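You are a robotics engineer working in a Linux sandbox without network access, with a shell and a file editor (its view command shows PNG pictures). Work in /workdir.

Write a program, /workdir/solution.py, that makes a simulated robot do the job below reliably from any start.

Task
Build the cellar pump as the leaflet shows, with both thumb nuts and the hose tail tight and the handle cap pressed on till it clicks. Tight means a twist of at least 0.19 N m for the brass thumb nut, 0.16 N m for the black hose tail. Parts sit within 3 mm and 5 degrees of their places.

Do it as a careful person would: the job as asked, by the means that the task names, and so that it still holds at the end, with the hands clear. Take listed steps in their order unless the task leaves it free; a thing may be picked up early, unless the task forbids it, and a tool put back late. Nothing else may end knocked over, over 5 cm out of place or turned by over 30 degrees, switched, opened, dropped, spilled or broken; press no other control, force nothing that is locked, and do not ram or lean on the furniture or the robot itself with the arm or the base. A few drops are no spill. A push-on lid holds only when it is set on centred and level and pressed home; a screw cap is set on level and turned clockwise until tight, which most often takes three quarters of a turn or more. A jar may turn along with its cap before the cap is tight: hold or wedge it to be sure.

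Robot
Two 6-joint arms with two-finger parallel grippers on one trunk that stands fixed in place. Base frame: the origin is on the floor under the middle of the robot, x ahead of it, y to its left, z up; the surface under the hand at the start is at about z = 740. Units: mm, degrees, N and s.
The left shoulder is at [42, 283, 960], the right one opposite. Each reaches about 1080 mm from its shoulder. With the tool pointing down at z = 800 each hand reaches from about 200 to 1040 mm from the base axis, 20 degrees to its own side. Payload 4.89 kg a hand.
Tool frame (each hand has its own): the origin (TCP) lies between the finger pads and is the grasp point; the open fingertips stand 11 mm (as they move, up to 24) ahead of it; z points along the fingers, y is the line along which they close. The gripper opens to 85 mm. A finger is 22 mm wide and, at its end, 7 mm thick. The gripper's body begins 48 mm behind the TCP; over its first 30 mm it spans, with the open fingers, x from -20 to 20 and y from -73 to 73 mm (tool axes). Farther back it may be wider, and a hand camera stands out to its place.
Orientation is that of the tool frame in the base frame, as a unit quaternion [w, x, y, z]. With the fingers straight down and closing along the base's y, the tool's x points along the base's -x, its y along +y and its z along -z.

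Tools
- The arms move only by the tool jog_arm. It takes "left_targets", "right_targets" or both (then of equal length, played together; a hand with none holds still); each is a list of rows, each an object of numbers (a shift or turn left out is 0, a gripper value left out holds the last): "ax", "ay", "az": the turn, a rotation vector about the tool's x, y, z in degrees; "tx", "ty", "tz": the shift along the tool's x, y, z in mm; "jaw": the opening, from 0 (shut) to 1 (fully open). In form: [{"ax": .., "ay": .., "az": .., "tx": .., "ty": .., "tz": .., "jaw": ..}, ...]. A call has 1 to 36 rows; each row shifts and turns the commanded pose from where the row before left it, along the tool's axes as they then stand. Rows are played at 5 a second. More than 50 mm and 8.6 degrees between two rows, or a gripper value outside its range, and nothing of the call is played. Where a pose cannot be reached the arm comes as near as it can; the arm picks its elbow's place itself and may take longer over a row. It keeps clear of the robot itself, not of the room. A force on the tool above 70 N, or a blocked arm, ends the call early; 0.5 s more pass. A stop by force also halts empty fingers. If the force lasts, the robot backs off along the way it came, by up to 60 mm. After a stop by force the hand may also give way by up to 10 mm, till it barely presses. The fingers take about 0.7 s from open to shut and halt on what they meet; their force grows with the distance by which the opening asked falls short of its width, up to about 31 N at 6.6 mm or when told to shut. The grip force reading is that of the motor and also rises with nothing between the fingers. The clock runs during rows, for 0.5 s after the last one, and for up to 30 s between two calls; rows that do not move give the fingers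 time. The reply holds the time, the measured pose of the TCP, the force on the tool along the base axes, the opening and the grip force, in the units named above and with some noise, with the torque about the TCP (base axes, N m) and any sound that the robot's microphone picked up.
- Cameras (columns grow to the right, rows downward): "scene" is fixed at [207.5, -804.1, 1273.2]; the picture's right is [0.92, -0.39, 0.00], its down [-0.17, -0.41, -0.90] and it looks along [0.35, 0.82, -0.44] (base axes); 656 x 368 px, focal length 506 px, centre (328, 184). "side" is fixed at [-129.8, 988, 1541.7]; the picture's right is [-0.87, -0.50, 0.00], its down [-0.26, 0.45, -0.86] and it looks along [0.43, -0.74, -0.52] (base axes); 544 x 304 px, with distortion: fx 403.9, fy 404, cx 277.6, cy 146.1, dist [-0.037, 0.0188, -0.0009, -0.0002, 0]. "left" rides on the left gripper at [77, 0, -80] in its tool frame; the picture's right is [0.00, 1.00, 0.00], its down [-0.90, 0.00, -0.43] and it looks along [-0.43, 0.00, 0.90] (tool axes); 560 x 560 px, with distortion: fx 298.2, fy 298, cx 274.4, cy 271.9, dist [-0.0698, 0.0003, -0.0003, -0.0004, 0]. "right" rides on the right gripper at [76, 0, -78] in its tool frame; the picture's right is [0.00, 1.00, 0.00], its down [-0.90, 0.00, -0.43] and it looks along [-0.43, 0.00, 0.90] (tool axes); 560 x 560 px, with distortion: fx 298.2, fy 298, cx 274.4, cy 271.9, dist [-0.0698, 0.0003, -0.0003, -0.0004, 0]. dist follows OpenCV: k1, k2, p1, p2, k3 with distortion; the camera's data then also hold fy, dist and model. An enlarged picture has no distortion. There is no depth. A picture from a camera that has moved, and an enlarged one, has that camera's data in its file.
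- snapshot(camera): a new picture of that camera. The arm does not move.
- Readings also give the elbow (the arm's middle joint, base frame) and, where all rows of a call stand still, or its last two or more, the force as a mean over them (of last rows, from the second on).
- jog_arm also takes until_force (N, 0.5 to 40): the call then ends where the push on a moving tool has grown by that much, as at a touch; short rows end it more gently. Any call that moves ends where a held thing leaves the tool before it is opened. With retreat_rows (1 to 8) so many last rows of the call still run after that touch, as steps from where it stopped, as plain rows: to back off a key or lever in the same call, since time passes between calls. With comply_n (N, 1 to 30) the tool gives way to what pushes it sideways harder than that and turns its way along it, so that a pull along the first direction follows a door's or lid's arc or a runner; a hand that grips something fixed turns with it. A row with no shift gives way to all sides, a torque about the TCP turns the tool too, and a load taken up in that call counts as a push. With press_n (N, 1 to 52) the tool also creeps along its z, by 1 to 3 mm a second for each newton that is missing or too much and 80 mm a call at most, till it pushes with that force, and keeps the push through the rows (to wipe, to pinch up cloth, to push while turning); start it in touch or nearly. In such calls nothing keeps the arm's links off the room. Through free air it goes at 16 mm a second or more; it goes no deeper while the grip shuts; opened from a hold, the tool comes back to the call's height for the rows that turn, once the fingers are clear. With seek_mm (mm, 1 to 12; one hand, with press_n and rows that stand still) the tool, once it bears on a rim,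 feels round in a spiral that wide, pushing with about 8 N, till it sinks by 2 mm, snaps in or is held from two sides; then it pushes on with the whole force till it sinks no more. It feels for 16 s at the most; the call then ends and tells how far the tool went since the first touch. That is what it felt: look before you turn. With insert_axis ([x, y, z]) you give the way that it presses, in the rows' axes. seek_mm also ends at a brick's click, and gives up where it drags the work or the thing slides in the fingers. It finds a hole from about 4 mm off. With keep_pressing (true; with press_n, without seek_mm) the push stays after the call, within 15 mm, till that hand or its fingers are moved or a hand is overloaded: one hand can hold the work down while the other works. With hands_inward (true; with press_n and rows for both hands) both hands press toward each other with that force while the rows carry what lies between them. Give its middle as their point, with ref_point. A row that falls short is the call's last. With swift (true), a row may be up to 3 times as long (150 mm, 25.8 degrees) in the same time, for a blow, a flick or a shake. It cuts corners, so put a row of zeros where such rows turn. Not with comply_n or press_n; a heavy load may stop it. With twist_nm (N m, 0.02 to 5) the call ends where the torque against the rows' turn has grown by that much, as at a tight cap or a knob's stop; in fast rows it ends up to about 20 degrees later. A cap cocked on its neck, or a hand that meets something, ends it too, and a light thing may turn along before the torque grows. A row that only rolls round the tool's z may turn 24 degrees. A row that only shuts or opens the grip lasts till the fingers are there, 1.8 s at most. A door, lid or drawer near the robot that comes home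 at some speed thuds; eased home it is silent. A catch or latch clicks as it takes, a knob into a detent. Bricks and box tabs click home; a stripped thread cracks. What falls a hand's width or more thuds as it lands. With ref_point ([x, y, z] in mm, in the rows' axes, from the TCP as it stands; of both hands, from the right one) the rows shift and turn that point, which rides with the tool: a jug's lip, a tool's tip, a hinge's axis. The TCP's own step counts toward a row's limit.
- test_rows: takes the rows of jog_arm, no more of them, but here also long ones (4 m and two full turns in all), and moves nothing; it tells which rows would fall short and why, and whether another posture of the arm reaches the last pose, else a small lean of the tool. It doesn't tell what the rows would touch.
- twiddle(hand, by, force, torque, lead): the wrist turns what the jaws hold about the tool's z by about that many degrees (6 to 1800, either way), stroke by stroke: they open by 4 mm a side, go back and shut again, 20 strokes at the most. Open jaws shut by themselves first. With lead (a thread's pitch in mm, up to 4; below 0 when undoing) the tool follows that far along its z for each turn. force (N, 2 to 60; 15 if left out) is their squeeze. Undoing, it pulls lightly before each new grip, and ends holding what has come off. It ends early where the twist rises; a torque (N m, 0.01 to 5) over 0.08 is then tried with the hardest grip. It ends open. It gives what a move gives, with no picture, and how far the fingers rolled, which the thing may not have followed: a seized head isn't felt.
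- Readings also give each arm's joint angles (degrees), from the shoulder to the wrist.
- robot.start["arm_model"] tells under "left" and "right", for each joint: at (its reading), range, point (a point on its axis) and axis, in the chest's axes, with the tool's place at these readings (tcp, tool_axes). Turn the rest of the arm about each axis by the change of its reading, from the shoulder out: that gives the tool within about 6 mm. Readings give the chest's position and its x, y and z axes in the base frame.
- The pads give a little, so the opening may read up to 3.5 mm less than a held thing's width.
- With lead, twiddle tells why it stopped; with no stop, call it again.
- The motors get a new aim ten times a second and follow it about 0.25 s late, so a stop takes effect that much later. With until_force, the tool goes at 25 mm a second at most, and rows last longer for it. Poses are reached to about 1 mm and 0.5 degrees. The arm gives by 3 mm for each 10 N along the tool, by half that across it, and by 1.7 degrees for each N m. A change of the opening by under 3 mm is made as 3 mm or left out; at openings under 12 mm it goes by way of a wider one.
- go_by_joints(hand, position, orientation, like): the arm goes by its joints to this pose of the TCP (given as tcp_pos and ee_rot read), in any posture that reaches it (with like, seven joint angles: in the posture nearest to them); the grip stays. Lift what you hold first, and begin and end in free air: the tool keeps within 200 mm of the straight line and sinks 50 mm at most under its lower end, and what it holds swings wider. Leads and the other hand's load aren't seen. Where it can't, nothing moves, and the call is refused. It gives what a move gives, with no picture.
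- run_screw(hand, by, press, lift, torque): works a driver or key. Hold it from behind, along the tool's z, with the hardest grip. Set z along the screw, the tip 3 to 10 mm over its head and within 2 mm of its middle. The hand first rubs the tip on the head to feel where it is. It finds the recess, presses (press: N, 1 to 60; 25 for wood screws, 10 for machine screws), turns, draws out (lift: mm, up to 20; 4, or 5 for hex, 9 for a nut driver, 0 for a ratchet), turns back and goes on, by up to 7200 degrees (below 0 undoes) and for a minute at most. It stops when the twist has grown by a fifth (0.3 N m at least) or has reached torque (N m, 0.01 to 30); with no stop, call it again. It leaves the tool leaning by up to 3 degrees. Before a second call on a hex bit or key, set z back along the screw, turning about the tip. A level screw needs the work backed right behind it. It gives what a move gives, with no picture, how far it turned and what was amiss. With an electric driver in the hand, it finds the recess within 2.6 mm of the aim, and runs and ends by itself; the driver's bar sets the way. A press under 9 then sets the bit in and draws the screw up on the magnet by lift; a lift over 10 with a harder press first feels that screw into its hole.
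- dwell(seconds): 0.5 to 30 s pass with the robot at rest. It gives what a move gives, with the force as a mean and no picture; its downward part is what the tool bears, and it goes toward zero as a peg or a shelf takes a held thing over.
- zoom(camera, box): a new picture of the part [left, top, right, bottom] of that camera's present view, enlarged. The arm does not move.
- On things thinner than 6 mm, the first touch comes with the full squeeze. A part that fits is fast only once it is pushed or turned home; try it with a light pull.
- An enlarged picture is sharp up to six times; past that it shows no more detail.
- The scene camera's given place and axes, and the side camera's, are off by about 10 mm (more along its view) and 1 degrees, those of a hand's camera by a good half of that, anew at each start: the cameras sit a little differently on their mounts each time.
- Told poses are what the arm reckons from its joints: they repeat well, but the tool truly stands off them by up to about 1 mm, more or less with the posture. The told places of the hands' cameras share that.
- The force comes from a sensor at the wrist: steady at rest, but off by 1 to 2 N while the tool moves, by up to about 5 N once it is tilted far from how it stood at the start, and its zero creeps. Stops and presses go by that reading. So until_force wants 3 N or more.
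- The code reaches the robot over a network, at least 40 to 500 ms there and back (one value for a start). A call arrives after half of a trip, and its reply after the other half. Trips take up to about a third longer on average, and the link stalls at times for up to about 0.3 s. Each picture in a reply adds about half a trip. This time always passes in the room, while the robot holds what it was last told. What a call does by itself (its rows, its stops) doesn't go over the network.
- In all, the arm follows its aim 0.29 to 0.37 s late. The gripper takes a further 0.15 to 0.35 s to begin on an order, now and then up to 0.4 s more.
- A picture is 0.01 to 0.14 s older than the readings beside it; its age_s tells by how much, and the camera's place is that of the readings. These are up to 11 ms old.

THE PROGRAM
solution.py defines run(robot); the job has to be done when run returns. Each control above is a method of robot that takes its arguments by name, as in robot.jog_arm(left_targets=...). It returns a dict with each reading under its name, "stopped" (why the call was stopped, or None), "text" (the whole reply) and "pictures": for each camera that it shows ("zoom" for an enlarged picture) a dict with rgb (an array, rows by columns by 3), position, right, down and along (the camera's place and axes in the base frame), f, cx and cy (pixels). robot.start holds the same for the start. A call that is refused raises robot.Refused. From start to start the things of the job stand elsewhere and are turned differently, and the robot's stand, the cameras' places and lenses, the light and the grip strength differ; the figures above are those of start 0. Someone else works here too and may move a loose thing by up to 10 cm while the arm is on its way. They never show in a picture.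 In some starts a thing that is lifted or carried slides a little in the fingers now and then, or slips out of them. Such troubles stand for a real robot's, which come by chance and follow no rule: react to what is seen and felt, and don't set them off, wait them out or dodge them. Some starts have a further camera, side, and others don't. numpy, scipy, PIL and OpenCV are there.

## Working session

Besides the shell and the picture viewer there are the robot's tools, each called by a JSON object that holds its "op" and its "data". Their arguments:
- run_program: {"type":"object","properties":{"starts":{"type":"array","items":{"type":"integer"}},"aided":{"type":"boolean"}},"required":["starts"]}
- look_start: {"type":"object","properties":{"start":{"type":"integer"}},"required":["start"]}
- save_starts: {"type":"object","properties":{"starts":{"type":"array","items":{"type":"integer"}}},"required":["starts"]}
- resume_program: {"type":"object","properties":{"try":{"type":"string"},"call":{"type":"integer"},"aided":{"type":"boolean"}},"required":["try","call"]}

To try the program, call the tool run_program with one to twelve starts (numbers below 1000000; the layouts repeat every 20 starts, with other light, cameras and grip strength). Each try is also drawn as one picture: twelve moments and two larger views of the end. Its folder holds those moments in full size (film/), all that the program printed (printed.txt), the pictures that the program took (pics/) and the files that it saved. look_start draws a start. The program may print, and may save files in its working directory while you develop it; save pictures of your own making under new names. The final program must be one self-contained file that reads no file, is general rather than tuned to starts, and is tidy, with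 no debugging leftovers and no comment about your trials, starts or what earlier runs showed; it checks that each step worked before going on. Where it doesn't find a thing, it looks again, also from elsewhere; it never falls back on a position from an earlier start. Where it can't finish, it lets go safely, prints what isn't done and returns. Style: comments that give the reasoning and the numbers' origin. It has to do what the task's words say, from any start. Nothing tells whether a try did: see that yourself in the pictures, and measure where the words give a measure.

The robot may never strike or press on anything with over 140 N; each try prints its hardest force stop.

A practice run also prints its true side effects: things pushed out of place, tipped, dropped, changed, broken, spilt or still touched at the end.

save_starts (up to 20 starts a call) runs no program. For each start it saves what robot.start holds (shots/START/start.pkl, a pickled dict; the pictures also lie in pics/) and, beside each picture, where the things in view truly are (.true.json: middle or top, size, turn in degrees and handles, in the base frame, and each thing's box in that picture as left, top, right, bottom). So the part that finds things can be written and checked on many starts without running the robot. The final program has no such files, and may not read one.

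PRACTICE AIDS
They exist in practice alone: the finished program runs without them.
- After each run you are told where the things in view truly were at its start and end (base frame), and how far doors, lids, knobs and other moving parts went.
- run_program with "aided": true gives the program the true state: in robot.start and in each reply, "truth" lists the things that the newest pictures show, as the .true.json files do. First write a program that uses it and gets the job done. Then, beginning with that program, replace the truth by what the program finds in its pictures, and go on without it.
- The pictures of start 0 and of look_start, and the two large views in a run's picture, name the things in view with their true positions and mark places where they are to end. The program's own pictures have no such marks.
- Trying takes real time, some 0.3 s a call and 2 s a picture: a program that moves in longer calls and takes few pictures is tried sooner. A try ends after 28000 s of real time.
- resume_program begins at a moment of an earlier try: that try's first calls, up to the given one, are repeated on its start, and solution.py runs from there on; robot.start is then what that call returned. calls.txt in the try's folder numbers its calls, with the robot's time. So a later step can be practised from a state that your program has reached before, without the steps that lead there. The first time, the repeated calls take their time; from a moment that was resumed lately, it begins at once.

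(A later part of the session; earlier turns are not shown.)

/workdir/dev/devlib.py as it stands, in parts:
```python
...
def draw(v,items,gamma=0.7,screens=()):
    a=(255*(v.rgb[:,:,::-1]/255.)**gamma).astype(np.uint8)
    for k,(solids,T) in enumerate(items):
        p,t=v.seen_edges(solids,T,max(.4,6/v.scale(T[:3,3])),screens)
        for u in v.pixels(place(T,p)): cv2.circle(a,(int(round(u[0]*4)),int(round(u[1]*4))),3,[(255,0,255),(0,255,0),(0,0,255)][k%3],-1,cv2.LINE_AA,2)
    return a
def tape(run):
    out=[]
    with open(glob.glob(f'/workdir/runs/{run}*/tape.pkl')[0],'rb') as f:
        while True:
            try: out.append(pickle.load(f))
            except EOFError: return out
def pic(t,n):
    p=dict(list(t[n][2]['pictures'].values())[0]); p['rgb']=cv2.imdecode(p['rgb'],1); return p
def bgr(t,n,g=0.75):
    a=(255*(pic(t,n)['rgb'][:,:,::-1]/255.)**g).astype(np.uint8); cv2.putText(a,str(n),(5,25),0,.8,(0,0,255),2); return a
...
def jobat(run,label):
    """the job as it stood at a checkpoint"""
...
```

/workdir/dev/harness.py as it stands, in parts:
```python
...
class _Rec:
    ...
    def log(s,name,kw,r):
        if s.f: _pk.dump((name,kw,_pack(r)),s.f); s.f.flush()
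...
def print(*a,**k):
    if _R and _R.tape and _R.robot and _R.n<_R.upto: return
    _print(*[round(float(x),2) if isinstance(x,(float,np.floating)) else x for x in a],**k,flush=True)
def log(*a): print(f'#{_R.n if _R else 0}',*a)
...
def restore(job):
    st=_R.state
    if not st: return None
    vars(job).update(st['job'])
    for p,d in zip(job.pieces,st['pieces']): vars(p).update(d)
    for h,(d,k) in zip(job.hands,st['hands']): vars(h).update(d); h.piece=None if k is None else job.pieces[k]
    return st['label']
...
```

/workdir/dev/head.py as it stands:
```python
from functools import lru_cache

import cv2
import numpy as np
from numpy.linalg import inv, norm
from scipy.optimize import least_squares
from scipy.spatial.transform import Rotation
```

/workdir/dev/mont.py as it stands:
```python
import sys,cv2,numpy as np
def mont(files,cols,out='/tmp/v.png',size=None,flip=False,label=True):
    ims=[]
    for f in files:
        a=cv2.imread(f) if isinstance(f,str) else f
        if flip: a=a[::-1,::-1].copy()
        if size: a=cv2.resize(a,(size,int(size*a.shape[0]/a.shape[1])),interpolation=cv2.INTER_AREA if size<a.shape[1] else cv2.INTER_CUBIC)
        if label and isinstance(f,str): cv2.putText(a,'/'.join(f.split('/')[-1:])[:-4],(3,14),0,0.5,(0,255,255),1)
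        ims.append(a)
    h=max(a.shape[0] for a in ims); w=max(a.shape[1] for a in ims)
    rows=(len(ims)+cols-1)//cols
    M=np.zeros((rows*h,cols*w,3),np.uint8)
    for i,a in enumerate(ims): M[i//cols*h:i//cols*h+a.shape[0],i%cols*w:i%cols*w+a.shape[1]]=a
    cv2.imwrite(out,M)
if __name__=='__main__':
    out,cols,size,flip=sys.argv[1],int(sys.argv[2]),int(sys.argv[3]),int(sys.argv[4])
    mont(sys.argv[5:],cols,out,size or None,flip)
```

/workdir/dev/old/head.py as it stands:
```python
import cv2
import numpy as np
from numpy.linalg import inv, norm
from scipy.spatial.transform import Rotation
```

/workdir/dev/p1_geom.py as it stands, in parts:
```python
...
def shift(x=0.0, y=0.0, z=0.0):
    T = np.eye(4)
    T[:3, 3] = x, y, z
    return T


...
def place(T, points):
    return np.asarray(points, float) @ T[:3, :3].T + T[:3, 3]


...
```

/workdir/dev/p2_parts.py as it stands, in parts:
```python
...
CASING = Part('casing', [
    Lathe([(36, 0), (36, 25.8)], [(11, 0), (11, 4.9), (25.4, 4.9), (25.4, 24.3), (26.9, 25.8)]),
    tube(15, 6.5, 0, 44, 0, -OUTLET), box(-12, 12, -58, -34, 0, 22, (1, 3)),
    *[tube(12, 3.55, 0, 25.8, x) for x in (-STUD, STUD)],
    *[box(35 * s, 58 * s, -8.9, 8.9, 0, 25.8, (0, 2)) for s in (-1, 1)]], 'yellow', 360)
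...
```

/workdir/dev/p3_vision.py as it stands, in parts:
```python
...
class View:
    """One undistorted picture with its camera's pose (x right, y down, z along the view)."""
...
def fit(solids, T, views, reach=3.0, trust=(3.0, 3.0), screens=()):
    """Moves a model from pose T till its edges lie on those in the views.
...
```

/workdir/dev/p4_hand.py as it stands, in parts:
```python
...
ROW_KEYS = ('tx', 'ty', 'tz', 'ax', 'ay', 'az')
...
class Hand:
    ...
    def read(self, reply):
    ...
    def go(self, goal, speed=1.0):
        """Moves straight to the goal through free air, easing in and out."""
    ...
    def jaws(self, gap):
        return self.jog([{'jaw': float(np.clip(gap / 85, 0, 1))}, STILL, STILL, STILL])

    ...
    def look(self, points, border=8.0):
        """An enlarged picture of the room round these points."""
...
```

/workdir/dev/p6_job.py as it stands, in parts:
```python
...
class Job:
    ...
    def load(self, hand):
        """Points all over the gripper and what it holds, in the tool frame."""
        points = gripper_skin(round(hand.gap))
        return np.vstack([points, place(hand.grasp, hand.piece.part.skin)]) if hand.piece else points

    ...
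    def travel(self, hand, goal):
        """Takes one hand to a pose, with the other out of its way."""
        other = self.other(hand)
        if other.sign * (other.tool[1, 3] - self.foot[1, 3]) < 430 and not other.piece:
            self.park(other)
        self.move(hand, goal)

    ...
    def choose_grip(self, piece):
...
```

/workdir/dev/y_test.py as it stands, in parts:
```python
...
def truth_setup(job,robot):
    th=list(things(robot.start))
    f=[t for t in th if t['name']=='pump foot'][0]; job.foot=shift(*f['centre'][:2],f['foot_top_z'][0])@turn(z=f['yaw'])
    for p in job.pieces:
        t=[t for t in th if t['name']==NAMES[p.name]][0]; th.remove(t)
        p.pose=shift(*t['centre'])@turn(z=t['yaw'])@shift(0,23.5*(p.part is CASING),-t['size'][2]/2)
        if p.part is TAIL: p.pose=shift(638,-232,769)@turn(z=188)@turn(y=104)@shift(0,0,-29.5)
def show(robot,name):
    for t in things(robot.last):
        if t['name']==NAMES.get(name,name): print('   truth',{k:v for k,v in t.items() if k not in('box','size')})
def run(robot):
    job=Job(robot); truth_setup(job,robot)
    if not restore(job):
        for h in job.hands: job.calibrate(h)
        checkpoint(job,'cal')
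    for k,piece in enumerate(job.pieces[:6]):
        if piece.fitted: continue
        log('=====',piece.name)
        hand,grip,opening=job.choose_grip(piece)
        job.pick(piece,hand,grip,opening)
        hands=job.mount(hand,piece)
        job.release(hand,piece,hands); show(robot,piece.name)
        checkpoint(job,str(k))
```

```bash
cd /workdir; grep -v calibrate runs/009_start4/printed.txt | cut -c1-190
```

```text
#13   correction [-0.23  4.32  5.69 -0.22  0.03 -0.57] foot [660.56   4.23 754.27] [ -0.1   -0.23 -89.79] cost 16.14
#16   touch [660.7   4.9 810.4] [0.  0.1 0.9]
#16   correction [-0.33  3.4   7.49 -0.22  0.03 -0.57] foot [660.59   4.31 752.2 ] [ -0.1   -0.23 -89.79] cost 21.9
#31   correction [-0.46  0.76 -7.12  0.13  0.09  0.25] foot [660.13   5.66 752.27] [  0.15   0.05 -90.16] cost 11.75
#34   touch [659.6   5.3 809.7] [ 0.2 -0.6  0.9]
#34   correction [-0.41  0.41 -6.46  0.13  0.09  0.25] foot [660.16   5.64 751.49] [  0.15   0.04 -90.16] cost 12.82
#### checkpoint cal call 36 cpu 4.61
#36 ===== strainer ring
#36   grip left [548.   177.   776.46   0.     0.    -6.  ] room 11.63
#39   measure strainer ring [-171.17 -112.51   -1.63] [ 0.43 -0.01] -5.84 [0.71]
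#42   measure strainer ring [-171.16 -112.5    -1.61] [0.38 0.01] -5.84 [0.72 0.67]
#45   closed 57.9 [-0.2 -0.2  0.7]
#46   lifted 57.9 [-0.2 -0.4 -0.2] [-0.69  0.   23.77]
#49   watch [(np.float64(0.82), -50), (np.float64(0.79), -70), (np.float64(0.58), -90), (np.float64(0.65), -110), (np.float64(0.55), -130), (np.float64(0.31), -150)] -150.52
#51   survey left [ 0.39  0.17 -0.33] [0.09 0.1  0.13] 0.59
#52   survey right [ 1.76 -1.78  0.15] [-0.   -0.32  0.46] 0.53
#52   measure strainer ring [-0.25 -0.89 43.89] [-0.14  0.05] 29.42 [0.6  0.59]
#52   off [ 0.94 -0.17 -3.19] 0 0.15 grasp [-0.34 -0.55 23.44] [ 0. -0. -1.]
#54   entered False [-0.13 -0.11 20.79] [ 0.2 -0.5 -0.2] [0.07 0.05 0.01]
#55   lowered True [ 0.27 -0.21 -0.41] [-0.3 -0.9  0.9] [ 0.12 -0.07  0.02]
#58   survey left [ 0.37 -0.   -0.04] [0.05 0.02 0.18] 0.66
#59   survey right [ 1.74 -1.77  0.12] [-0.01 -0.34  0.44] 0.55
#59   measure strainer ring [ 0.23 -0.27  9.33] [-0.02 -0.11] 29.55 [0.7  0.65]
   truth {'name': 'slotted strainer ring', 'centre': [660.0, 5.0, 772.0], 'yaw': -60.0, 'tilt': 0, 'foot_top_z': [762.0, 782.0]}
#### checkpoint 0 call 59 cpu 7.31
#59 ===== casing
#59   grip left [754.82 247.51 772.64   0.     0.   -46.  ] room 11.57
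#65   measure casing [-242.82   93.79   -3.33] [-0.05 -0.06] -87.69 [0.5]
#68   measure casing [-242.83   93.86   -3.21] [0.   0.04] -87.67 [0.49 0.46]
#70   closed 72.0 [-0.3 -0.3  0.6]
#71   lifted 72.0 [-0.3 -0.1 -1.8] [-0.24  0.   21.27]
#74   watch [(np.float64(0.99), -50), (np.float64(0.81), -70), (np.float64(0.87), -90), (np.float64(0.61), -110), (np.float64(0.28), -130), (np.float64(0.57), -150)] -130.59
#76   survey left [0.53 0.24 0.37] [-0.01 -0.2  -0.1 ] 0.6
#77   survey right [ 1.75 -1.94 -0.25] [-0.08 -0.29  0.39] 0.59
#77   measure casing [-0.17  0.14 87.09] [-0.52  0.03] 0.19 [0.33 0.34]
#77   off [-0.07 -0.04 -2.49] -0.19 0.52 grasp [ 0.06  0.28 20.04] [-0.02 -0.01 -1.  ]
#79   entered False [ 0.16  0.24 44.29] [-0.8 -0.1 -0.7] [ 0.02 -0.13  0.02]
#80   lowered True [-0.24 -0.16 28.99] [-0.5  1.  -0.2] [-0.14  0.   -0.03]
#83   survey left [ 0.83 -0.05 -0.76] [ 0.2  -0.    0.44] 0.3
#84   survey right [ 1.53 -1.81  0.13] [-0.23 -0.18  0.41] 0.23
#84   measure casing [-0.64 -0.49 55.39] [-2.57  1.52] 0.12 [0.13 0.11]
   truth {'name': 'yellow pump casing', 'centre': [636.0, 5.0, 804.0], 'yaw': -90.0, 'tilt': 1, 'foot_top_z': [780.0, 827.0]}
#### checkpoint 1 call 84 cpu 10.16
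#84 ===== shaft
#84   grip right [ 595.   -145.    822.61    0.      0.     -0.  ] room 23.12
#88   measure shaft [151.21 -65.22   0.64] [-0.8 -0.1] 0.16 [0.82]
#91   measure shaft [151.18 -65.49  -0.7 ] [-1.8  -0.08] 0.16 [0.81 0.7 ]
#93   closed 6.0 [-0.4  0.1  0.5]
#94   lifted 6.0 [-0.6 -0.3  0. ] [-0.02  0.   70.53]
#97   watch [(np.float64(0.87), 50), (np.float64(1.01), 70), (np.float64(1.05), 90), (np.float64(0.87), 110), (np.float64(0.75), 130), (np.float64(0.49), 150)] 179.58
#99   survey right [ 1.6   0.16 -1.77] [-0.39 -0.18  0.92] 0.22
#100   survey left [ 2.18 -1.2  -1.27] [-0.26 -0.25 -0.08] 0.16
#100   measure shaft [-1.03  0.56 66.28] [0.62 0.21] -0.76 [0.72 0.67]
#100   off [-0.5  -0.91 -4.28] 0 0.66 grasp [-0.38  0.34 69.91] [-0. -0. -1.]
#104   survey right [ 1.05  0.18 -0.  ] [-0.24  0.09  0.6 ] 0.22
#105   survey left [ 2.07 -1.29 -1.25] [-0.35 -0.25 -0.11] 0.16
#105   measure shaft [ 0.53 -0.57 60.63] [ 0.22 -0.25] -0.44 [0.74 0.66]
#105   off [0.62 0.63 1.37] 0 0.34 grasp [-0.09  0.25 69.88] [ 0.  0. -1.]
#107   entered False [ 0.1  -0.31 37.03] [-0.5  0.   0.7] [ 0.   -0.05  0.01]
#108   lowered True [-0.3   0.19 -0.17] [-0.5  0.3  1.3] [ 0.   -0.11  0.01]
#111   survey right [ 1.39  0.15 -2.14] [-0.54 -0.26  0.91] 0.22
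#112   survey left [ 3.01 -1.16 -2.18] [-0.17 -0.3  -0.13] 0.16
#112   measure shaft [-0.57 -1.17 14.41] [-0.84  0.05] 0.16 [0.6  0.63]
   truth {'name': 'white ceramic shaft', 'centre': [660.0, 5.0, 799.0], 'yaw': -90.0, 'tilt': 0, 'foot_top_z': [766.0, 832.0]}
#### checkpoint 2 call 112 cpu 13.62
#112 ===== impeller
#112   grip right [ 674.   -124.    799.96    0.      0.    -36.  ] room 19.55
#117   measure impeller [129.9   14.7    0.69] [ 0.21 -0.2 ] -110.84 [0.71]
#120   measure impeller [129.9  14.8   0.5] [ 0.19 -0.23] -110.84 [0.7  0.71]
#122   closed 20.1 [-0.1 -0.4  0.9]
#123   lifted 20.1 [-0.6 -0.4 -0.2] [-0.5   0.   48.28]
#126   watch [(np.float64(1.06), 50), (np.float64(1.22), 70), (np.float64(1.28), 90), (np.float64(1.22), 110), (np.float64(1.05), 130), (np.float64(0.79), 150)] 179.77
#128   survey right [ 1.9   0.11 -1.55] [-0.31 -0.18  0.91] 0.25
#129   survey left [ 2.66 -1.23 -2.1 ] [-0.22 -0.4  -0.12] 0.18
#129   measure impeller [-1.62 -0.16 88.7 ] [-0.17  0.21] -75.84 [0.54 0.43]
#129   measure shaft [-0.58 -1.11 14.41] [-0.82  0.06] 0.16 [0.  0.8]
#129   off [ 0.08 -0.94 -2.71] 0 0.27 grasp [-1.16  0.15 50.06] [-0.01  0.   -1.  ]
#131   entered False [-0.05  0.02 40.11] [-0.6  0.3  0.1] [-0.04 -0.1   0.03]
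#132   lowered True [ 0.35 -0.08 -0.69] [-0.3 -0.3  0.6] [ 0.08 -0.08  0.02]
#135   survey right [ 1.51  0.19 -0.05] [-0.2   0.29  0.67] 0.23
#136   survey left [ 0.15 -1.13 -2.88] [ 0.14 -0.23 -0.18] 0.14
#136   measure impeller [ 0.2   0.08 36.4 ] [ 0.23 -0.09] -74.93 [0.42 0.42]
   truth {'name': 'red impeller', 'centre': [660.0, 4.0, 807.0], 'yaw': -166.0, 'tilt': 0, 'foot_top_z': [786.0, 829.0]}
#### checkpoint 3 call 136 cpu 16.91
#136 ===== sealing ring
#136   grip left [793.   155.   784.77   0.     0.    -0.  ] room 15.25
#140   measure sealing ring [-149.77  132.53    7.93] [0.05 0.05] 0.16 [0.93]
#143   measure sealing ring [-149.81  132.55    7.76] [0.21 0.08] 0.16 [0.89 0.86]
#145   closed 54.9 [ 0.  -0.2  0.1]
#146   lifted 54.3 [-0.3  0.1 -0.2] [ 0.04  0.   23.35]
#149   watch [(np.float64(0.54), -50), (np.float64(0.63), -70), (np.float64(0.6), -90), (np.float64(0.77), -110), (np.float64(0.79), -130), (np.float64(0.6), -150)] 149.47
#151   survey left [ 1.33 -0.12 -1.08] [ 0.51 -0.47  0.22] 0.23
#152   survey right [ 1.27 -0.59  1.59] [-0.18  0.29 -0.06] 0.11
#152   measure sealing ring [-5.05 -0.33 88.95] [0.77 1.78] -30.33 [0.04 0.09]
#152   measure casing [-0.47 -0.27 54.9 ] [-2.09  1.07] 0.06 [0.2  0.07]
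#152   off [ 1.94 -5.46 -2.56] 0 1.94 grasp [ 3.42  3.09 24.19] [ 0.01 -0.03 -1.  ]
#157   survey left [ 0.97 -0.26 -0.72] [ 0.46 -0.35  0.26] 0.24
#158   survey right [0.46 0.32 0.63] [ 0.03  0.3  -0.16] 0.1
#158   measure sealing ring [-0.14  1.65 87.63] [1.26 1.52] -30.36 [0.06 0.11]
#158   measure casing [-0.38 -0.35 55.02] [-2.33  1.07] -0.03 [0.17 0.08]
#158   off [ 0.11 -0.64 -1.23] 0 1.97 grasp [ 4.    3.81 22.26] [ 0.01 -0.06 -1.  ]
#160   entered False [-0.21  0.47 25.35] [-0.1 -0.1 -0.1] [ 0.03 -0.02  0.03]
#161   lowered True [-0.01  0.67  4.25] [-0.2 -0.1  0.7] [-0.01 -0.01  0.02]
#164   survey left [ 1.46 -0.22 -2.95] [ 0.12 -0.09 -0.06] 0.22
#165   survey right [0.22 0.58 0.58] [ 0.11  0.3  -0.31] 0.09
#165   measure sealing ring [ 1.26 -0.73 56.09] [-1.86  0.34] -30.1 [0.38 0.27]
   truth {'name': 'blue sealing ring', 'centre': [793.0, 155.0, 765.0], 'yaw': -90.0, 'tilt': 0, 'foot_top_z': [761.0, 769.0]}
#### checkpoint 4 call 165 cpu 21.57
#165 ===== motor
#165   grip right [ 830.   -314.    825.95    0.      0.     -6.  ] room 30.0
#169   measure motor [319.45 171.01   0.35] [ 1.21 -0.53] -21.08 [0.49]
#172   measure motor [319.43 171.08   0.21] [ 0.05 -0.14] -21.11 [0.52 0.47]
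#174   closed 55.5 [-0.6 -0.2  0.8]
#175   lifted 55.5 [-0.8 -0.6 -5.1] [-0.24  0.   74.09]
#178   watch [(np.float64(0.88), 50), (np.float64(1.12), 70), (np.float64(1.25), 90), (np.float64(1.3), 110), (np.float64(1.2), 130), (np.float64(1.0), 150)] -165.5
#180   survey right [ 0.91 -0.26  0.74] [-0.78  0.4   0.71] 0.34
#181   survey left [-0.94 -1.59  3.15] [-0.53  0.71  0.01] 0.2
#181   measure motor [-2.44 -0.7  85.61] [ 0.71 -0.23] -0.19 [0.32 0.5 ]
#181   off [ 0.73 -2.38  0.79] 0.19 0.75 grasp [-0.46  0.55 76.04] [ 0. -0. -1.]
#183   survey right [ 1.17 -0.01 -0.08] [-0.3   0.25  0.52] 0.3
#184   survey left [-0.14 -1.21  2.41] [-0.28  0.01 -0.17] 0.16
#184   measure motor [ 0.17 -0.35 87.64] [-0.35  0.2 ] 0.12 [0.36 0.41]
#184   off [ 0.39  0.24 -1.24] -0.12 0.4 grasp [-0.1   0.55 75.57] [ 0. -0. -1.]
#186   entered False [-0.08  0.07 16.73] [-0.8 -0.6 -4.7] [ 0.11 -0.09  0.  ]
#187   lowered True [-0.08  0.67  0.23] [-0.5  0.2 -5. ] [ 0.01 -0.08 -0.03]
#190   survey right [ 1.13  1.14 -0.5 ] [ 0.04 -0.    0.67] 0.26
#191   survey left [-0.02 -1.27  1.92] [-0.58  0.07 -0.39] 0.16
#191   measure motor [-0.64 -0.04 53.81] [ 0.19 -0.19] -0.16 [0.55 0.09]
   truth {'name': 'pump motor', 'centre': [660.0, 5.0, 850.0], 'yaw': -90.0, 'tilt': 0, 'foot_top_z': [806.0, 894.0]}
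#### checkpoint 5 call 191 cpu 25.71
cpu 25.18
```

```bash
cd /workdir/dev; python3 - <<'E'
import json
d=json.load(open('/workdir/shots/4/pics/000_scene.true.json')) if __import__('os').path.exists('/workdir/shots/4/pics/000_scene.true.json') else None
import glob
f=glob.glob('/workdir/shots/4/**/*.true.json',recursive=True); print(f)
d=json.load(open(f[0]))
for t in (d['things'] if isinstance(d,dict) else d): print({k:v for k,v in t.items() if k!='box'})
E
cp y_test.py /tmp/y_main.py
python3 - <<'E'
p='/workdir/dev/y_test.py'; s=open(p).read()
s=s[:s.index('def run')]+'''def run(robot):
    job=Job(robot); truth_setup(job,robot); restore(job)
    piece=job.pieces[4]
    hand,grip,opening=job.choose_grip(piece)
    G=piece.pose@grip
    job.travel(hand,shift(z=35)@G); hand.jaws(75)
    for gap in (55,51,47,43,38):
        hand.go(shift(z=-1)@G,0.4); r=hand.jaws(gap); r=hand.read(robot.dwell(seconds=1)); log('gap',gap,hand.gap,r[hand.side+'_gripper_force'],hand.force,hand.tool[:3,3])
        hand.look(place(piece.pose,piece.part.skin),15); show(robot,piece.name)
        try: hand.go(shift(z=12)@G,0.1)
        except Trouble as e: print(e)
        hand.look(place(piece.pose,piece.part.skin),15); log('  up',hand.gap); show(robot,piece.name)
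        hand.go(G,0.1); hand.jaws(75)
'''
open(p,'w').write(s)
E
python3 build.py resume 008 3
```

```text
['/workdir/shots/4/pics/000_side.true.json', '/workdir/shots/4/pics/000_scene.true.json', '/workdir/shots/4/pics/000_right.true.json', '/workdir/shots/4/pics/000_left.true.json']
{'name': 'slotted strainer ring', 'centre': [548.0, 177.0, 762.0], 'size': [58.0, 58.0, 20.0], 'yaw': -96.0, 'tilt': 0, 'foot_top_z': [752.0, 772.0]}
{'name': 'yellow pump casing', 'centre': [754.0, 271.0, 774.0], 'size': [156.0, 119.0, 44.0], 'yaw': -178.0, 'tilt': 0, 'foot_top_z': [752.0, 796.0]}
{'name': 'white ceramic shaft', 'centre': [595.0, -145.0, 785.0], 'size': [6.0, 6.0, 66.0], 'yaw': -90.0, 'tilt': 0, 'foot_top_z': [752.0, 818.0]}
{'name': 'red impeller', 'centre': [674.0, -124.0, 773.0], 'size': [47.0, 45.0, 43.0], 'yaw': 159.0, 'tilt': 0, 'foot_top_z': [752.0, 795.0]}
{'name': 'blue sealing ring', 'centre': [793.0, 155.0, 765.0], 'size': [59.0, 59.0, 8.0], 'yaw': -90.0, 'tilt': 0, 'foot_top_z': [761.0, 769.0]}
{'name': 'pump motor', 'centre': [830.0, -314.0, 796.0], 'size': [156.0, 68.0, 88.0], 'yaw': -111.0, 'tilt': 0, 'foot_top_z': [752.0, 840.0]}
{'name': 'green valve poppet', 'centre': [549.0, -205.0, 766.0], 'size': [21.0, 21.0, 29.0], 'yaw': -156.0, 'tilt': 0, 'foot_top_z': [752.0, 781.0]}
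{'name': 'brass thumb nut', 'centre': [831.0, 58.0, 760.0], 'size': [26.0, 26.0, 16.0], 'yaw': -155.0, 'tilt': 0, 'foot_top_z': [752.0, 768.0]}
{'name': 'brass thumb nut', 'centre': [800.0, -27.0, 760.0], 'size': [26.0, 26.0, 16.0], 'yaw': -90.0, 'tilt': 0, 'foot_top_z': [752.0, 768.0]}
{'name': 'black hose tail', 'centre': [638.0, -232.0, 769.0], 'size': [40.0, 40.0, 59.0], 'yaw': -172.0, 'tilt': 104, 'foot_top_z': [743.0, 796.0]}
{'name': 'yellow handle cap', 'centre': [831.0, -141.0, 774.0], 'size': [58.0, 58.0, 44.0], 'yaw': 95.0, 'tilt': 0, 'foot_top_z': [752.0, 796.0]}
{'name': 'pump foot', 'centre': [660.0, 5.0, 791.0], 'size': [164.0, 100.0, 78.0], 'yaw': -90.0, 'tilt': 0, 'foot_top_z': [752.0, 830.0]}
{'name': 'pump work board', 'centre': [700.0, 5.0, 759.0], 'size': [700.0, 320.0, 38.0], 'yaw': -90.0, 'tilt': 0, 'foot_top_z': [740.0, 778.0]}
{'name': 'pump leaflet', 'centre': [972.0, 5.0, 873.0], 'size': [420.0, 193.0, 265.0], 'yaw': -90.0, 'tilt': 0, 'foot_top_z': [740.0, 1005.0]}
resume at 008_start4 call 122
1069 lines
```

{"op": "resume_program", "data": {"try": "008_start4", "call": 122, "aided": true}}

```text
start 4: the program ran to its end; ended at 290 s after 43 calls; force stops 0; side effects: none; picture: runs/010_start4/film.png
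truly, at the start (base frame, mm): slotted strainer ring middle [548.0, 177.0, 762.0], turned -96.0 degrees; yellow pump casing middle [754.0, 271.0, 774.0], turned -178.0 degrees; white ceramic shaft middle [595.0, -145.0, 785.0], turned -90.0 degrees; red impeller middle [674.0, -124.0, 773.0], turned 159.0 degrees; blue sealing ring middle [793.0, 155.0, 765.0], turned -90.0 degrees; pump motor middle [830.0, -314.0, 796.0], turned -111.0 degrees; green valve poppet middle [549.0, -205.0, 766.0], turned -156.0 degrees; brass thumb nut middle [831.0, 58.0, 760.0], turned -155.0 degrees; brass thumb nut middle [800.0, -27.0, 760.0], turned -90.0 degrees; black hose tail middle [638.0, -232.0, 769.0], turned -172.0 degrees; yellow handle cap middle [831.0, -141.0, 774.0], turned 95.0 degrees; pump foot middle [660.0, 5.0, 791.0], turned -90.0 degrees; pump work board middle [700.0, 5.0, 759.0], turned -90.0 degrees; pump leaflet middle [972.0, 5.0, 873.0], turned -90.0 degrees
truly, at the end (base frame, mm): slotted strainer ring middle [660.0, 5.0, 772.0], turned -60.0 degrees; yellow pump casing middle [637.0, 5.0, 804.0], turned -90.0 degrees; white ceramic shaft middle [660.0, 5.0, 799.0], turned -99.0 degrees; red impeller middle [659.0, 5.0, 807.0], turned 149.0 degrees; blue sealing ring middle [792.0, 154.0, 765.0], turned -90.0 degrees; pump motor middle [830.0, -314.0, 796.0], turned -112.0 degrees; green valve poppet middle [549.0, -205.0, 766.0], turned -156.0 degrees; brass thumb nut middle [831.0, 58.0, 760.0], turned -155.0 degrees; brass thumb nut middle [800.0, -27.0, 760.0], turned -90.0 degrees; black hose tail middle [638.0, -237.0, 769.0], turned -128.0 degrees; yellow handle cap middle [831.0, -141.0, 774.0], turned 95.0 degrees; pump work board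 middle [700.0, 5.0, 759.0], turned -90.0 degrees; pump foot middle [660.0, 5.0, 791.0], turned -90.0 degrees; pump leaflet middle [972.0, 5.0, 873.0], turned -90.0 degrees
#122   grip left [793.   155.   784.77   0.     0.    -0.  ] room 15.0
#128 gap 55 56.1 1.3 [ 0.   0.3 -0.1] [793.4 155.1 784. ]
   truth {'name': 'blue sealing ring', 'centre': [793.0, 155.0, 765.0], 'yaw': -90.0, 'tilt': 0, 'foot_top_z': [761.0, 769.0]}
#131   up 55.2
   truth {'name': 'blue sealing ring', 'centre': [793.0, 155.0, 765.0], 'yaw': -90.0, 'tilt': 0, 'foot_top_z': [761.0, 769.0]}
#136 gap 51 50.1 1.1 [-0.3 -0.4  0.9] [792.6 155.4 780. ]
   truth {'name': 'blue sealing ring', 'centre': [793.0, 155.0, 765.0], 'yaw': -90.0, 'tilt': 0, 'foot_top_z': [761.0, 769.0]}
#139   up 49.5
   truth {'name': 'blue sealing ring', 'centre': [793.0, 154.0, 765.0], 'yaw': -90.0, 'tilt': 0, 'foot_top_z': [761.0, 769.0]}
#144 gap 47 47.1 1.4 [-0.4  0.1  1.1] [793.  155.8 780. ]
   truth {'name': 'blue sealing ring', 'centre': [793.0, 155.0, 765.0], 'yaw': -90.0, 'tilt': 0, 'foot_top_z': [761.0, 769.0]}
#147   up 47.1
   truth {'name': 'blue sealing ring', 'centre': [793.0, 154.0, 781.0], 'yaw': -90.0, 'tilt': 1, 'foot_top_z': [777.0, 785.0]}
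#152 gap 43 44.1 1.2 [ 0.4 -0.1  2.8] [793.2 154.5 784. ]
   truth {'name': 'blue sealing ring', 'centre': [793.0, 154.0, 765.0], 'yaw': -90.0, 'tilt': 0, 'foot_top_z': [761.0, 769.0]}
#155   up 43.5
   truth {'name': 'blue sealing ring', 'centre': [793.0, 154.0, 777.0], 'yaw': -90.0, 'tilt': 0, 'foot_top_z': [773.0, 781.0]}
#160 gap 38 38.7 3.0 [ 0.  -0.1  2.4] [793.9 154.8 784.7]
   truth {'name': 'blue sealing ring', 'centre': [793.0, 154.0, 765.0], 'yaw': -90.0, 'tilt': 0, 'foot_top_z': [761.0, 769.0]}
#163   up 38.7
   truth {'name': 'blue sealing ring', 'centre': [793.0, 154.0, 777.0], 'yaw': -90.0, 'tilt': 0, 'foot_top_z': [773.0, 781.0]}
cpu 1.48
```

```bash
cd /workdir; ls runs; cat runs/010*/printed.txt | cut -c1-200
```

```text
002_start0
003_start0
004_start0
005_start4
006_start4
007_start4
008_start4
009_start4
010_start4
#122   grip left [793.   155.   784.77   0.     0.    -0.  ] room 15.0
#128 gap 55 56.1 1.3 [ 0.   0.3 -0.1] [793.4 155.1 784. ]
   truth {'name': 'blue sealing ring', 'centre': [793.0, 155.0, 765.0], 'yaw': -90.0, 'tilt': 0, 'foot_top_z': [761.0, 769.0]}
#131   up 55.2
   truth {'name': 'blue sealing ring', 'centre': [793.0, 155.0, 765.0], 'yaw': -90.0, 'tilt': 0, 'foot_top_z': [761.0, 769.0]}
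#136 gap 51 50.1 1.1 [-0.3 -0.4  0.9] [792.6 155.4 780. ]
   truth {'name': 'blue sealing ring', 'centre': [793.0, 155.0, 765.0], 'yaw': -90.0, 'tilt': 0, 'foot_top_z': [761.0, 769.0]}
#139   up 49.5
   truth {'name': 'blue sealing ring', 'centre': [793.0, 154.0, 765.0], 'yaw': -90.0, 'tilt': 0, 'foot_top_z': [761.0, 769.0]}
#144 gap 47 47.1 1.4 [-0.4  0.1  1.1] [793.  155.8 780. ]
   truth {'name': 'blue sealing ring', 'centre': [793.0, 155.0, 765.0], 'yaw': -90.0, 'tilt': 0, 'foot_top_z': [761.0, 769.0]}
#147   up 47.1
   truth {'name': 'blue sealing ring', 'centre': [793.0, 154.0, 781.0], 'yaw': -90.0, 'tilt': 1, 'foot_top_z': [777.0, 785.0]}
#152 gap 43 44.1 1.2 [ 0.4 -0.1  2.8] [793.2 154.5 784. ]
   truth {'name': 'blue sealing ring', 'centre': [793.0, 154.0, 765.0], 'yaw': -90.0, 'tilt': 0, 'foot_top_z': [761.0, 769.0]}
#155   up 43.5
   truth {'name': 'blue sealing ring', 'centre': [793.0, 154.0, 777.0], 'yaw': -90.0, 'tilt': 0, 'foot_top_z': [773.0, 781.0]}
#160 gap 38 38.7 3.0 [ 0.  -0.1  2.4] [793.9 154.8 784.7]
   truth {'name': 'blue sealing ring', 'centre': [793.0, 154.0, 765.0], 'yaw': -90.0, 'tilt': 0, 'foot_top_z': [761.0, 769.0]}
#163   up 38.7
   truth {'name': 'blue sealing ring', 'centre': [793.0, 154.0, 777.0], 'yaw': -90.0, 'tilt': 0, 'foot_top_z': [773.0, 781.0]}
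cpu 1.48
```

```bash
cd /workdir; cat > /tmp/a.py <<'E'
exec(open('/workdir/dev/devlib.py').read())
t=tape('010')
ns=[n for n,x in enumerate(t) if x[0]=='zoom']
print(ns)
mont([bgr(t,n) for n in ns],5,size=380)
E
python3 /tmp/a.py
```

```text
[129, 131, 137, 139, 145, 147, 153, 155, 161, 163]
```

View /tmp/v.png

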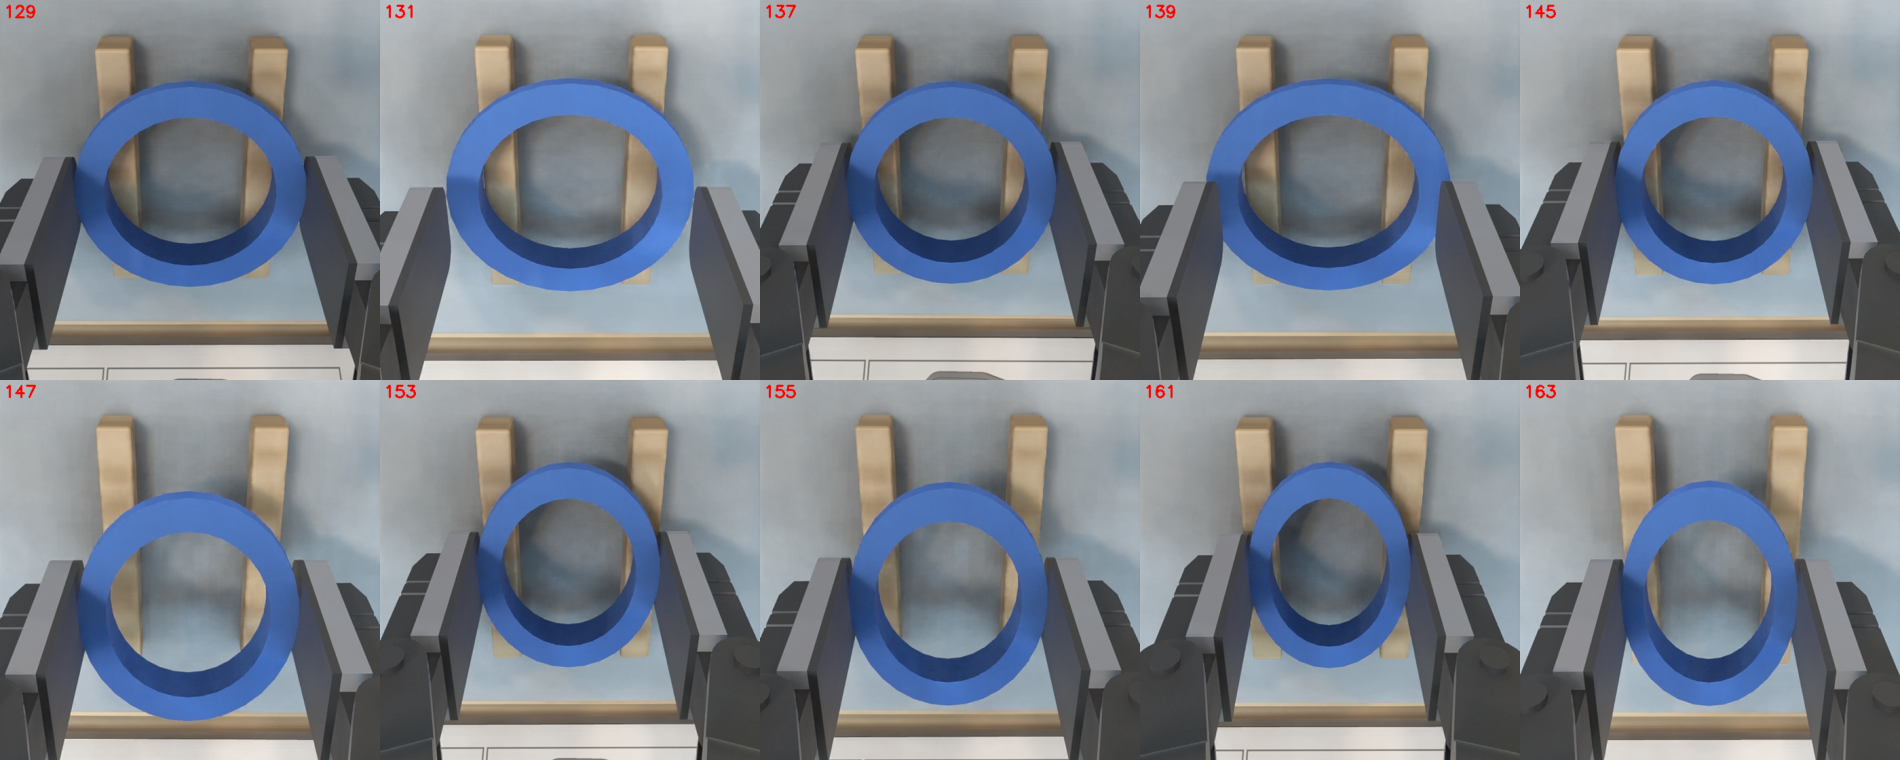

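```bash
cd /workdir; cat > /tmp/a.py <<'E'
exec(open('/workdir/dev/devlib.py').read())
t=tape('010')
for n in range(123,len(t)):
    name,kw,r=t[n]
    if name=='zoom': continue
    rows=kw.get('left_targets',[])
    s=np.array([[row.get(k,0) for k in ROW_KEYS] for row in rows]).sum(0) if rows else None
    print(n,name,len(rows),s,[round(x['jaw']*85) for x in rows if 'jaw' in x],r['left_tcp_pos'],r['left_finger_gap'],r['left_gripper_force'],r['left_ft_force'],r['t'])
print(t[135][2]['text'][:1500])
E
python3 /tmp/a.py
```

```text
123 jog_arm 0 None [] [519.3, 526.3, 1031.8] 82.5 0.2 [-0.2, 0.0, 0.2] 225.1
124 jog_arm 16 [-273.41 -371.27  211.9     0.03    0.03    0.  ] [] [793.4, 155.1, 820.1] 82.5 0.1 [-0.2, 0.2, 0.5] 229.1
125 jog_arm 4 [0. 0. 0. 0. 0. 0.] [75] [793.4, 155.1, 820.2] 75.3 0.1 [-0.2, 0.1, 0.2] 231.0
126 jog_arm 7 [ 0.37 -0.11 36.31  0.06  0.06 -0.  ] [] [793.4, 155.1, 784.0] 75.3 0.1 [0.1, 0.3, 0.0] 233.1
127 jog_arm 4 [0. 0. 0. 0. 0. 0.] [55] [793.4, 155.1, 784.0] 56.1 0.5 [-0.3, 0.0, -0.1] 234.9
128 dwell 0 None [] [793.4, 155.1, 784.0] 56.1 1.3 [0.0, 0.3, -0.1] 236.5
130 jog_arm 7 [  0.2   -0.04 -12.88   0.06   0.06  -0.  ] [] [793.5, 155.0, 796.8] 55.2 0.1 [-0.1, 0.2, -0.2] 238.7
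132 jog_arm 7 [ 0.16 -0.   12.01  0.03  0.07 -0.  ] [] [793.4, 154.9, 788.4] 56.1 1.0 [-2.8, 0.8, 7.3] 240.9
133 jog_arm 4 [0. 0. 0. 0. 0. 0.] [75] [793.4, 154.8, 788.1] 75.6 0.1 [0.1, 0.3, -0.3] 243.2
134 jog_arm 5 [ 0.39  0.13  4.54  0.   -0.26  0.  ] [] [792.5, 155.5, 780.3] 75.3 0.0 [-0.1, -0.3, 0.0] 244.9
135 jog_arm 4 [0. 0. 0. 0. 0. 0.] [51] [792.6, 155.5, 780.1] 50.4 1.1 [-0.1, -0.1, 1.3] 246.8
136 dwell 0 None [] [792.6, 155.4, 780.0] 50.1 1.1 [-0.3, -0.4, 0.9] 248.4
138 jog_arm 8 [ -0.53  -0.56 -16.53  -0.34   0.34   0.  ] [] [792.8, 154.7, 796.6] 49.5 0.2 [-0.6, -0.2, -0.8] 250.8
140 jog_arm 7 [-0.06  0.08 11.95  0.07  0.03 -0.  ] [] [792.9, 154.6, 789.4] 50.4 2.0 [-3.3, 0.8, 10.4] 253.0
141 jog_arm 4 [0. 0. 0. 0. 0. 0.] [75] [792.6, 154.4, 788.7] 74.7 0.0 [-0.1, -0.1, 0.2] 255.5
142 jog_arm 5 [-0.2   0.45  5.42  0.19 -0.15 -0.  ] [] [793.0, 155.8, 779.6] 74.7 0.0 [0.0, -0.3, 0.4] 257.2
143 jog_arm 4 [0. 0. 0. 0. 0. 0.] [47] [793.0, 155.8, 780.1] 47.1 0.6 [-0.2, 0.1, 1.4] 259.3
144 dwell 0 None [] [793.0, 155.8, 780.0] 47.1 1.4 [-0.4, 0.1, 1.1] 260.8
146 jog_arm 8 [  0.04  -0.78 -17.02   0.11  -0.23  -0.  ] [] [793.2, 154.7, 795.8] 47.1 0.9 [0.4, -0.2, -0.3] 263.2
148 jog_arm 7 [ 0.06  0.1  11.71 -0.1  -0.    0.  ] [] [793.1, 154.8, 784.6] 47.1 0.6 [-0.5, 0.0, -0.4] 265.4
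149 jog_arm 4 [0. 0. 0. 0. 0. 0.] [75] [793.0, 154.7, 784.5] 75.3 0.0 [-0.1, 0.0, 0.1] 267.5
150 jog_arm 2 [ 0.02  0.13  0.88 -0.04  0.07  0.  ] [] [793.2, 154.7, 783.3] 75.3 0.0 [-0.5, -0.1, 0.1] 268.6
151 jog_arm 4 [0. 0. 0. 0. 0. 0.] [43] [793.2, 154.5, 784.1] 44.1 1.8 [0.3, -0.1, 3.0] 270.9
152 dwell 0 None [] [793.2, 154.5, 784.0] 44.1 1.2 [0.4, -0.1, 2.8] 272.4
154 jog_arm 7 [  0.09   0.22 -13.     0.06   0.12  -0.  ] [] [792.9, 154.5, 796.1] 43.5 1.2 [0.0, -0.1, -0.9] 274.6
156 jog_arm 7 [-0.02  0.15 11.8   0.03  0.07 -0.  ] [] [793.1, 154.6, 784.7] 43.5 1.5 [-0.1, -0.3, -0.2] 276.9
157 jog_arm 4 [0. 0. 0. 0. 0. 0.] [75] [793.1, 154.6, 784.7] 75.6 0.1 [-0.2, -0.3, 0.1] 278.7
158 jog_arm 2 [ 0.05  0.2   0.96 -0.06 -0.12  0.  ] [] [793.1, 154.7, 783.7] 75.6 0.0 [-0.3, -0.2, 0.1] 279.8
159 jog_arm 4 [0. 0. 0. 0. 0. 0.] [38] [793.9, 154.8, 784.7] 38.7 3.5 [-0.2, 0.0, 2.6] 281.9
160 dwell 0 None [] [793.9, 154.8, 784.7] 38.7 3.0 [0.0, -0.1, 2.4] 283.5
162 jog_arm 7 [  0.29   0.12 -12.74  -0.02  -0.01   0.  ] [] [793.4, 154.8, 796.7] 38.7 2.9 [0.1, 0.1, -0.5] 285.7
164 jog_arm 7 [ 0.12  0.06 11.98  0.   -0.   -0.  ] [] [792.8, 154.8, 784.8] 38.7 2.2 [0.3, 0.0, 0.2] 287.9
165 jog_arm 4 [0. 0. 0. 0. 0. 0.] [75] [792.8, 154.8, 784.9] 75.6 0.0 [0.2, 0.0, 0.3] 290.0
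t: 246.8
left_tcp_pos: [792.6, 155.5, 780.1]
left_ee_rot: [0.003, 0.0, 1.0, -0.003]
left_ft_force: [-0.1, -0.1, 1.3]
left_mean force: [-0.25, -0.21, 0.89]
left_ft_torque: [0.04, -0.01, 0.02]
left_finger_gap: 50.4
left_gripper_force: 1.1
left_joint angles: [9.9, 51.2, 0.0, 70.3, 121.9, 89.8, 9.9]
left_elbow: [384.9, 356.0, 1226.0]
right_tcp_pos: [519.7, -514.9, 1030.6]
right_ee_rot: [0.002, -0.001, 1.0, 0.0]
right_ft_force: [-0.4, -0.2, 0.3]
right_mean force: [-0.42, -0.14, 0.26]
right_ft_torque: [0.05, -0.03, 0.0]
right_finger_gap: 29.7
right_gripper_force: 0.1
right_joint angles: [-28.3, -3.6, 0.0, 110.2, 106.7, 89.9, -28.4]
right_elbow: [40.2, -401.1, 1384.1]
left joints allow a turn about the tool's z of: [180.0, -160.0]
chest position: [0.2, -0.1, 960.1]
chest axes: [[1.0, 0.0, 0.0], [0.0, 1.0, 0.0], [0.0, 0.0, 1.0]]
```

```bash
cd /workdir; cp /tmp/y_main.py dev/y_test.py 2>/dev/null; tail -15 dev/y_test.py
cat > /tmp/a.py <<'E'
exec(open('/workdir/dev/devlib.py').read())
job,t=jobat('009','cal')
L,Rr=job.hands[1],job.hands[0]
ims=[]
T=job.pieces[1].pose
for n in (65,68):
    v=View(pic(t,n),L.correction); T2,s=fit(CASING.solids,T,[v],4,(4,3)); print(n,T2[:3,3],s)
    ims.append(cv2.resize(draw(v,[(CASING.solids,T2)]),None,fx=1.6,fy=1.6,interpolation=cv2.INTER_CUBIC))
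job,t8=jobat('008','1')
for n,h in ((83,L),(84,Rr)):
    v=View(pic(t,n),h.correction); T2,s=fit(CASING.solids,job.pieces[1].pose,[v],3,(3,2)); print(n,T2[:3,3],T2[:3,2],s)
    ims.append(cv2.resize(draw(v,[(CASING.solids,T2)]),None,fx=1.6,fy=1.6,interpolation=cv2.INTER_CUBIC))
mont(ims,2)
E
python3 /tmp/a.py; cat dev/dims.py | head -60
```

```text
    for t in things(robot.last):
        if t['name']==NAMES.get(name,name): print('   truth',{k:v for k,v in t.items() if k not in('box','size')})
def run(robot):
    job=Job(robot); truth_setup(job,robot)
    if not restore(job):
        for h in job.hands: job.calibrate(h)
        checkpoint(job,'cal')
    for k,piece in enumerate(job.pieces[:6]):
        if piece.fitted: continue
        log('=====',piece.name)
        hand,grip,opening=job.choose_grip(piece)
        job.pick(piece,hand,grip,opening)
        hands=job.mount(hand,piece)
        job.release(hand,piece,hands); show(robot,piece.name)
        checkpoint(job,str(k))
65 [754.64 248.2  748.81] [0.5022474549691481]
68 [754.78 248.16 748.9 ] [0.46156929018985254]
83 [660.81   5.37 778.72] [-0.03  0.    1.  ] [0.5444394465545723]
84 [657.44   4.61 778.71] [0.01 0.   1.  ] [0.3702071252885965]
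# dev only: fit dimensions + poses + camera correction
import pickle,sys,json,os
for f in ('head','p1_geom','p3_vision'): exec(open(f'/workdir/dev/old/{f}.py').read())
sys.path.insert(0,'/workdir/dev')
from mont import mont
def tube(r,ri,z0,z1,at=np.eye(4)): return Lathe([(r,z0),(r,z1)],[(ri,z0),(ri,z1)] if ri else (),at)
M={}
def model(name,**par):
    def d(f): M[name]=(f,par); return f
    return d
@model('foot',a=82,b=50,c=31,d=21,h=12,rb=10,hb=32,S=66,rs=3,H=78,rd=24,hd=15,ru=7,hu=36,ri=3.3)
def _(a,b,c,d,h,rb,hb,S,rs,H,rd,hd,ru,hu,ri):
    return [Prism([(a,-d),(a,d),(c,b),(-c,b),(-a,d),(-a,-d),(-c,-b),(c,-b)],0,h),tube(rd,0,h,hd),tube(ru,ri,hd,hu)]+[x for s in(-S,S) for x in (tube(rb,0,h,hb,shift(s)),tube(rs,0,hb,H,shift(s)))]
@model('str',r=29,ri=25,H=20)
def _(r,ri,H): return [tube(r,ri,0,H)]
@model('shaft',r=3,H=66,h0=26,c=0.8)
def _(r,H,h0,c): return [Lathe([(r,h0),(r,H-c),(r-c,H)])]
@model('imp',R=22.5,h=3,r=10,H=43,ri=3.4)
def _(R,h,r,H,ri): return [Lathe([(R,0),(R,h),(r,h+1e-3),(r,H)],[(ri,0),(ri,H)])]
@model('seal',R=29.5,r=25,h=4,H=8,ri=21.5)
def _(R,r,h,H,ri): return [Lathe([(r,0),(r,h),(R,h+1e-3),(R,H)],[(ri,0),(ri,H)])]
@model('nut',R=12.7,r=9,h=4,H=16,ri=3.3)
def _(R,r,h,H,ri): return [Lathe([(r,0),(r,h),(R,h+1e-3),(R,H)],[(ri,0),(ri,H)])]
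@model('pop',r0=6,h0=10,R=10.5,h1=14,r=5,H=29)
def _(r0,h0,R,h1,r,H): return [Lathe([(r0,0),(r0,h0),(R,h0+1e-3),(R,h1-.7),(R-.7,h1),(r,h1+1e-3),(r,H-1),(r-1,H)])]
@model('cap',R=29,h=14,r=24.5,H=18,a=19.5,rt=4,t=40,b=11,u=33)
def _(R,h,r,H,a,rt,t,b,u): return [Lathe([(R,0),(R,h),(r,H)]),rod((-b,0,t),(b,0,t),rt),rod((-a,0,H),(-a,0,u),rt),rod((a,0,H),(a,0,u),rt),rod((a,0,u),(b,0,t),rt),rod((-a,0,u),(-b,0,t),rt)]
@model('tail',R=19.7,h=22,r1=14,r2=10,h2=30,rb=11.5,hb=34,rt=9.5,H=59,ri=15,ro=7)
def _(R,h,r1,r2,h2,rb,hb,rt,H,ri,ro):
    p=(H-hb)/3
    return [Lathe([(R,0),(R,h),(r1,h+1e-3),(r2,h2)]+[q for i in range(3) for q in((r2 if i==0 else rt,hb+i*p-1e-3),(rb,hb+i*p))]+[(rt,H)],[(ri,0),(ri,18),(ro,18.01),(ro,H)])]
@model('mot',R=34,h=8,r=26,h1=78,r2=23,H=88,S=66,re=12,ri=4,w=9)
def _(R,h,r,h1,r2,H,S,re,ri,w): return [Lathe([(R,0),(R,h),(r,h+1e-3),(r,h1),(r2,h1+1e-3),(r2,H)])]+[x for s in(-1,1) for x in(tube(re,ri,0,h,shift(s*S)),box(*sorted((s*32,s*(S-7))),-w,w,0,h))]
@model('cas',R=34,h=28,ri=25.5,hf=4,rf=11,S=66,re=12,rh=3.6,w=8,Y=70,ro=15,H=44,rp=6.7,wb=10,hb=24)
def _(R,h,ri,hf,rf,S,re,rh,w,Y,ro,H,rp,wb,hb): return [Lathe([(R,0),(R,h)],[(rf,0),(rf,hf),(ri,hf+1e-3),(ri,h)]),tube(ro,rp,0,H,shift(0,-Y)),box(-wb,wb,-Y+10,-32,0,hb)]+[x for s in(-1,1) for x in(tube(re,rh,0,h,shift(s*S)),box(*sorted((s*32,s*(S-8))),-w,w,0,h))]
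def load(f): return pickle.load(open(f,'rb'))
def draw(v,solids,T,step=0.7,gamma=0.7,z=1):
    a=(255*(v.rgb[:,:,::-1]/255.)**gamma).astype(np.uint8)
    if z!=1: a=cv2.resize(a,None,fx=z,fy=z,interpolation=cv2.INTER_CUBIC)
    p,t=v.seen_edges(solids,T,step)
    for u in (v.pixels(place(T,p))+.5)*z-.5: cv2.circle(a,(int(round(u[0]*4)),int(round(u[1]*4))),3,(255,0,255),-1,cv2.LINE_AA,2)
    return a
def solve(name,views,T,par,free,C,fitC=False,sigmas=(3,2,1.5,1,.7,.5,.35,.25,.2,.2),lockpose=(),perview=False):
    f=M[name][0]; par=dict(par); nf=len(free)
    for sg in sigmas:
      for rep in range(2):
        A=[];b=[];W=[]
        sol=f(**par)
        for v in views:
            v.camera=v.told@C
            eye=place(inv(T),v.eye); step=1.0
            p,t=edges(sol,eye,step)
            keep=v.shows(place(T,p))&~hidden(sol,p,eye,0.6)
            P=place(T,p[keep]); Tn=t[keep]@T[:3,:3].T
            sc=v.scale(T[:3,3]); off,w,g=v.match(P,Tn,max(sg*sc,0.8))
            J=[g,np.cross(P-T[:3,3],g)*np.pi/180]
            gc=g@v.camera[:3,:3]; pc=place(inv(v.camera),P)
            J+=[-gc*fitC,-np.cross(pc,gc)*np.pi/180*fitC]
            for k in free:
                for e in (1e-4,-1e-4):
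```

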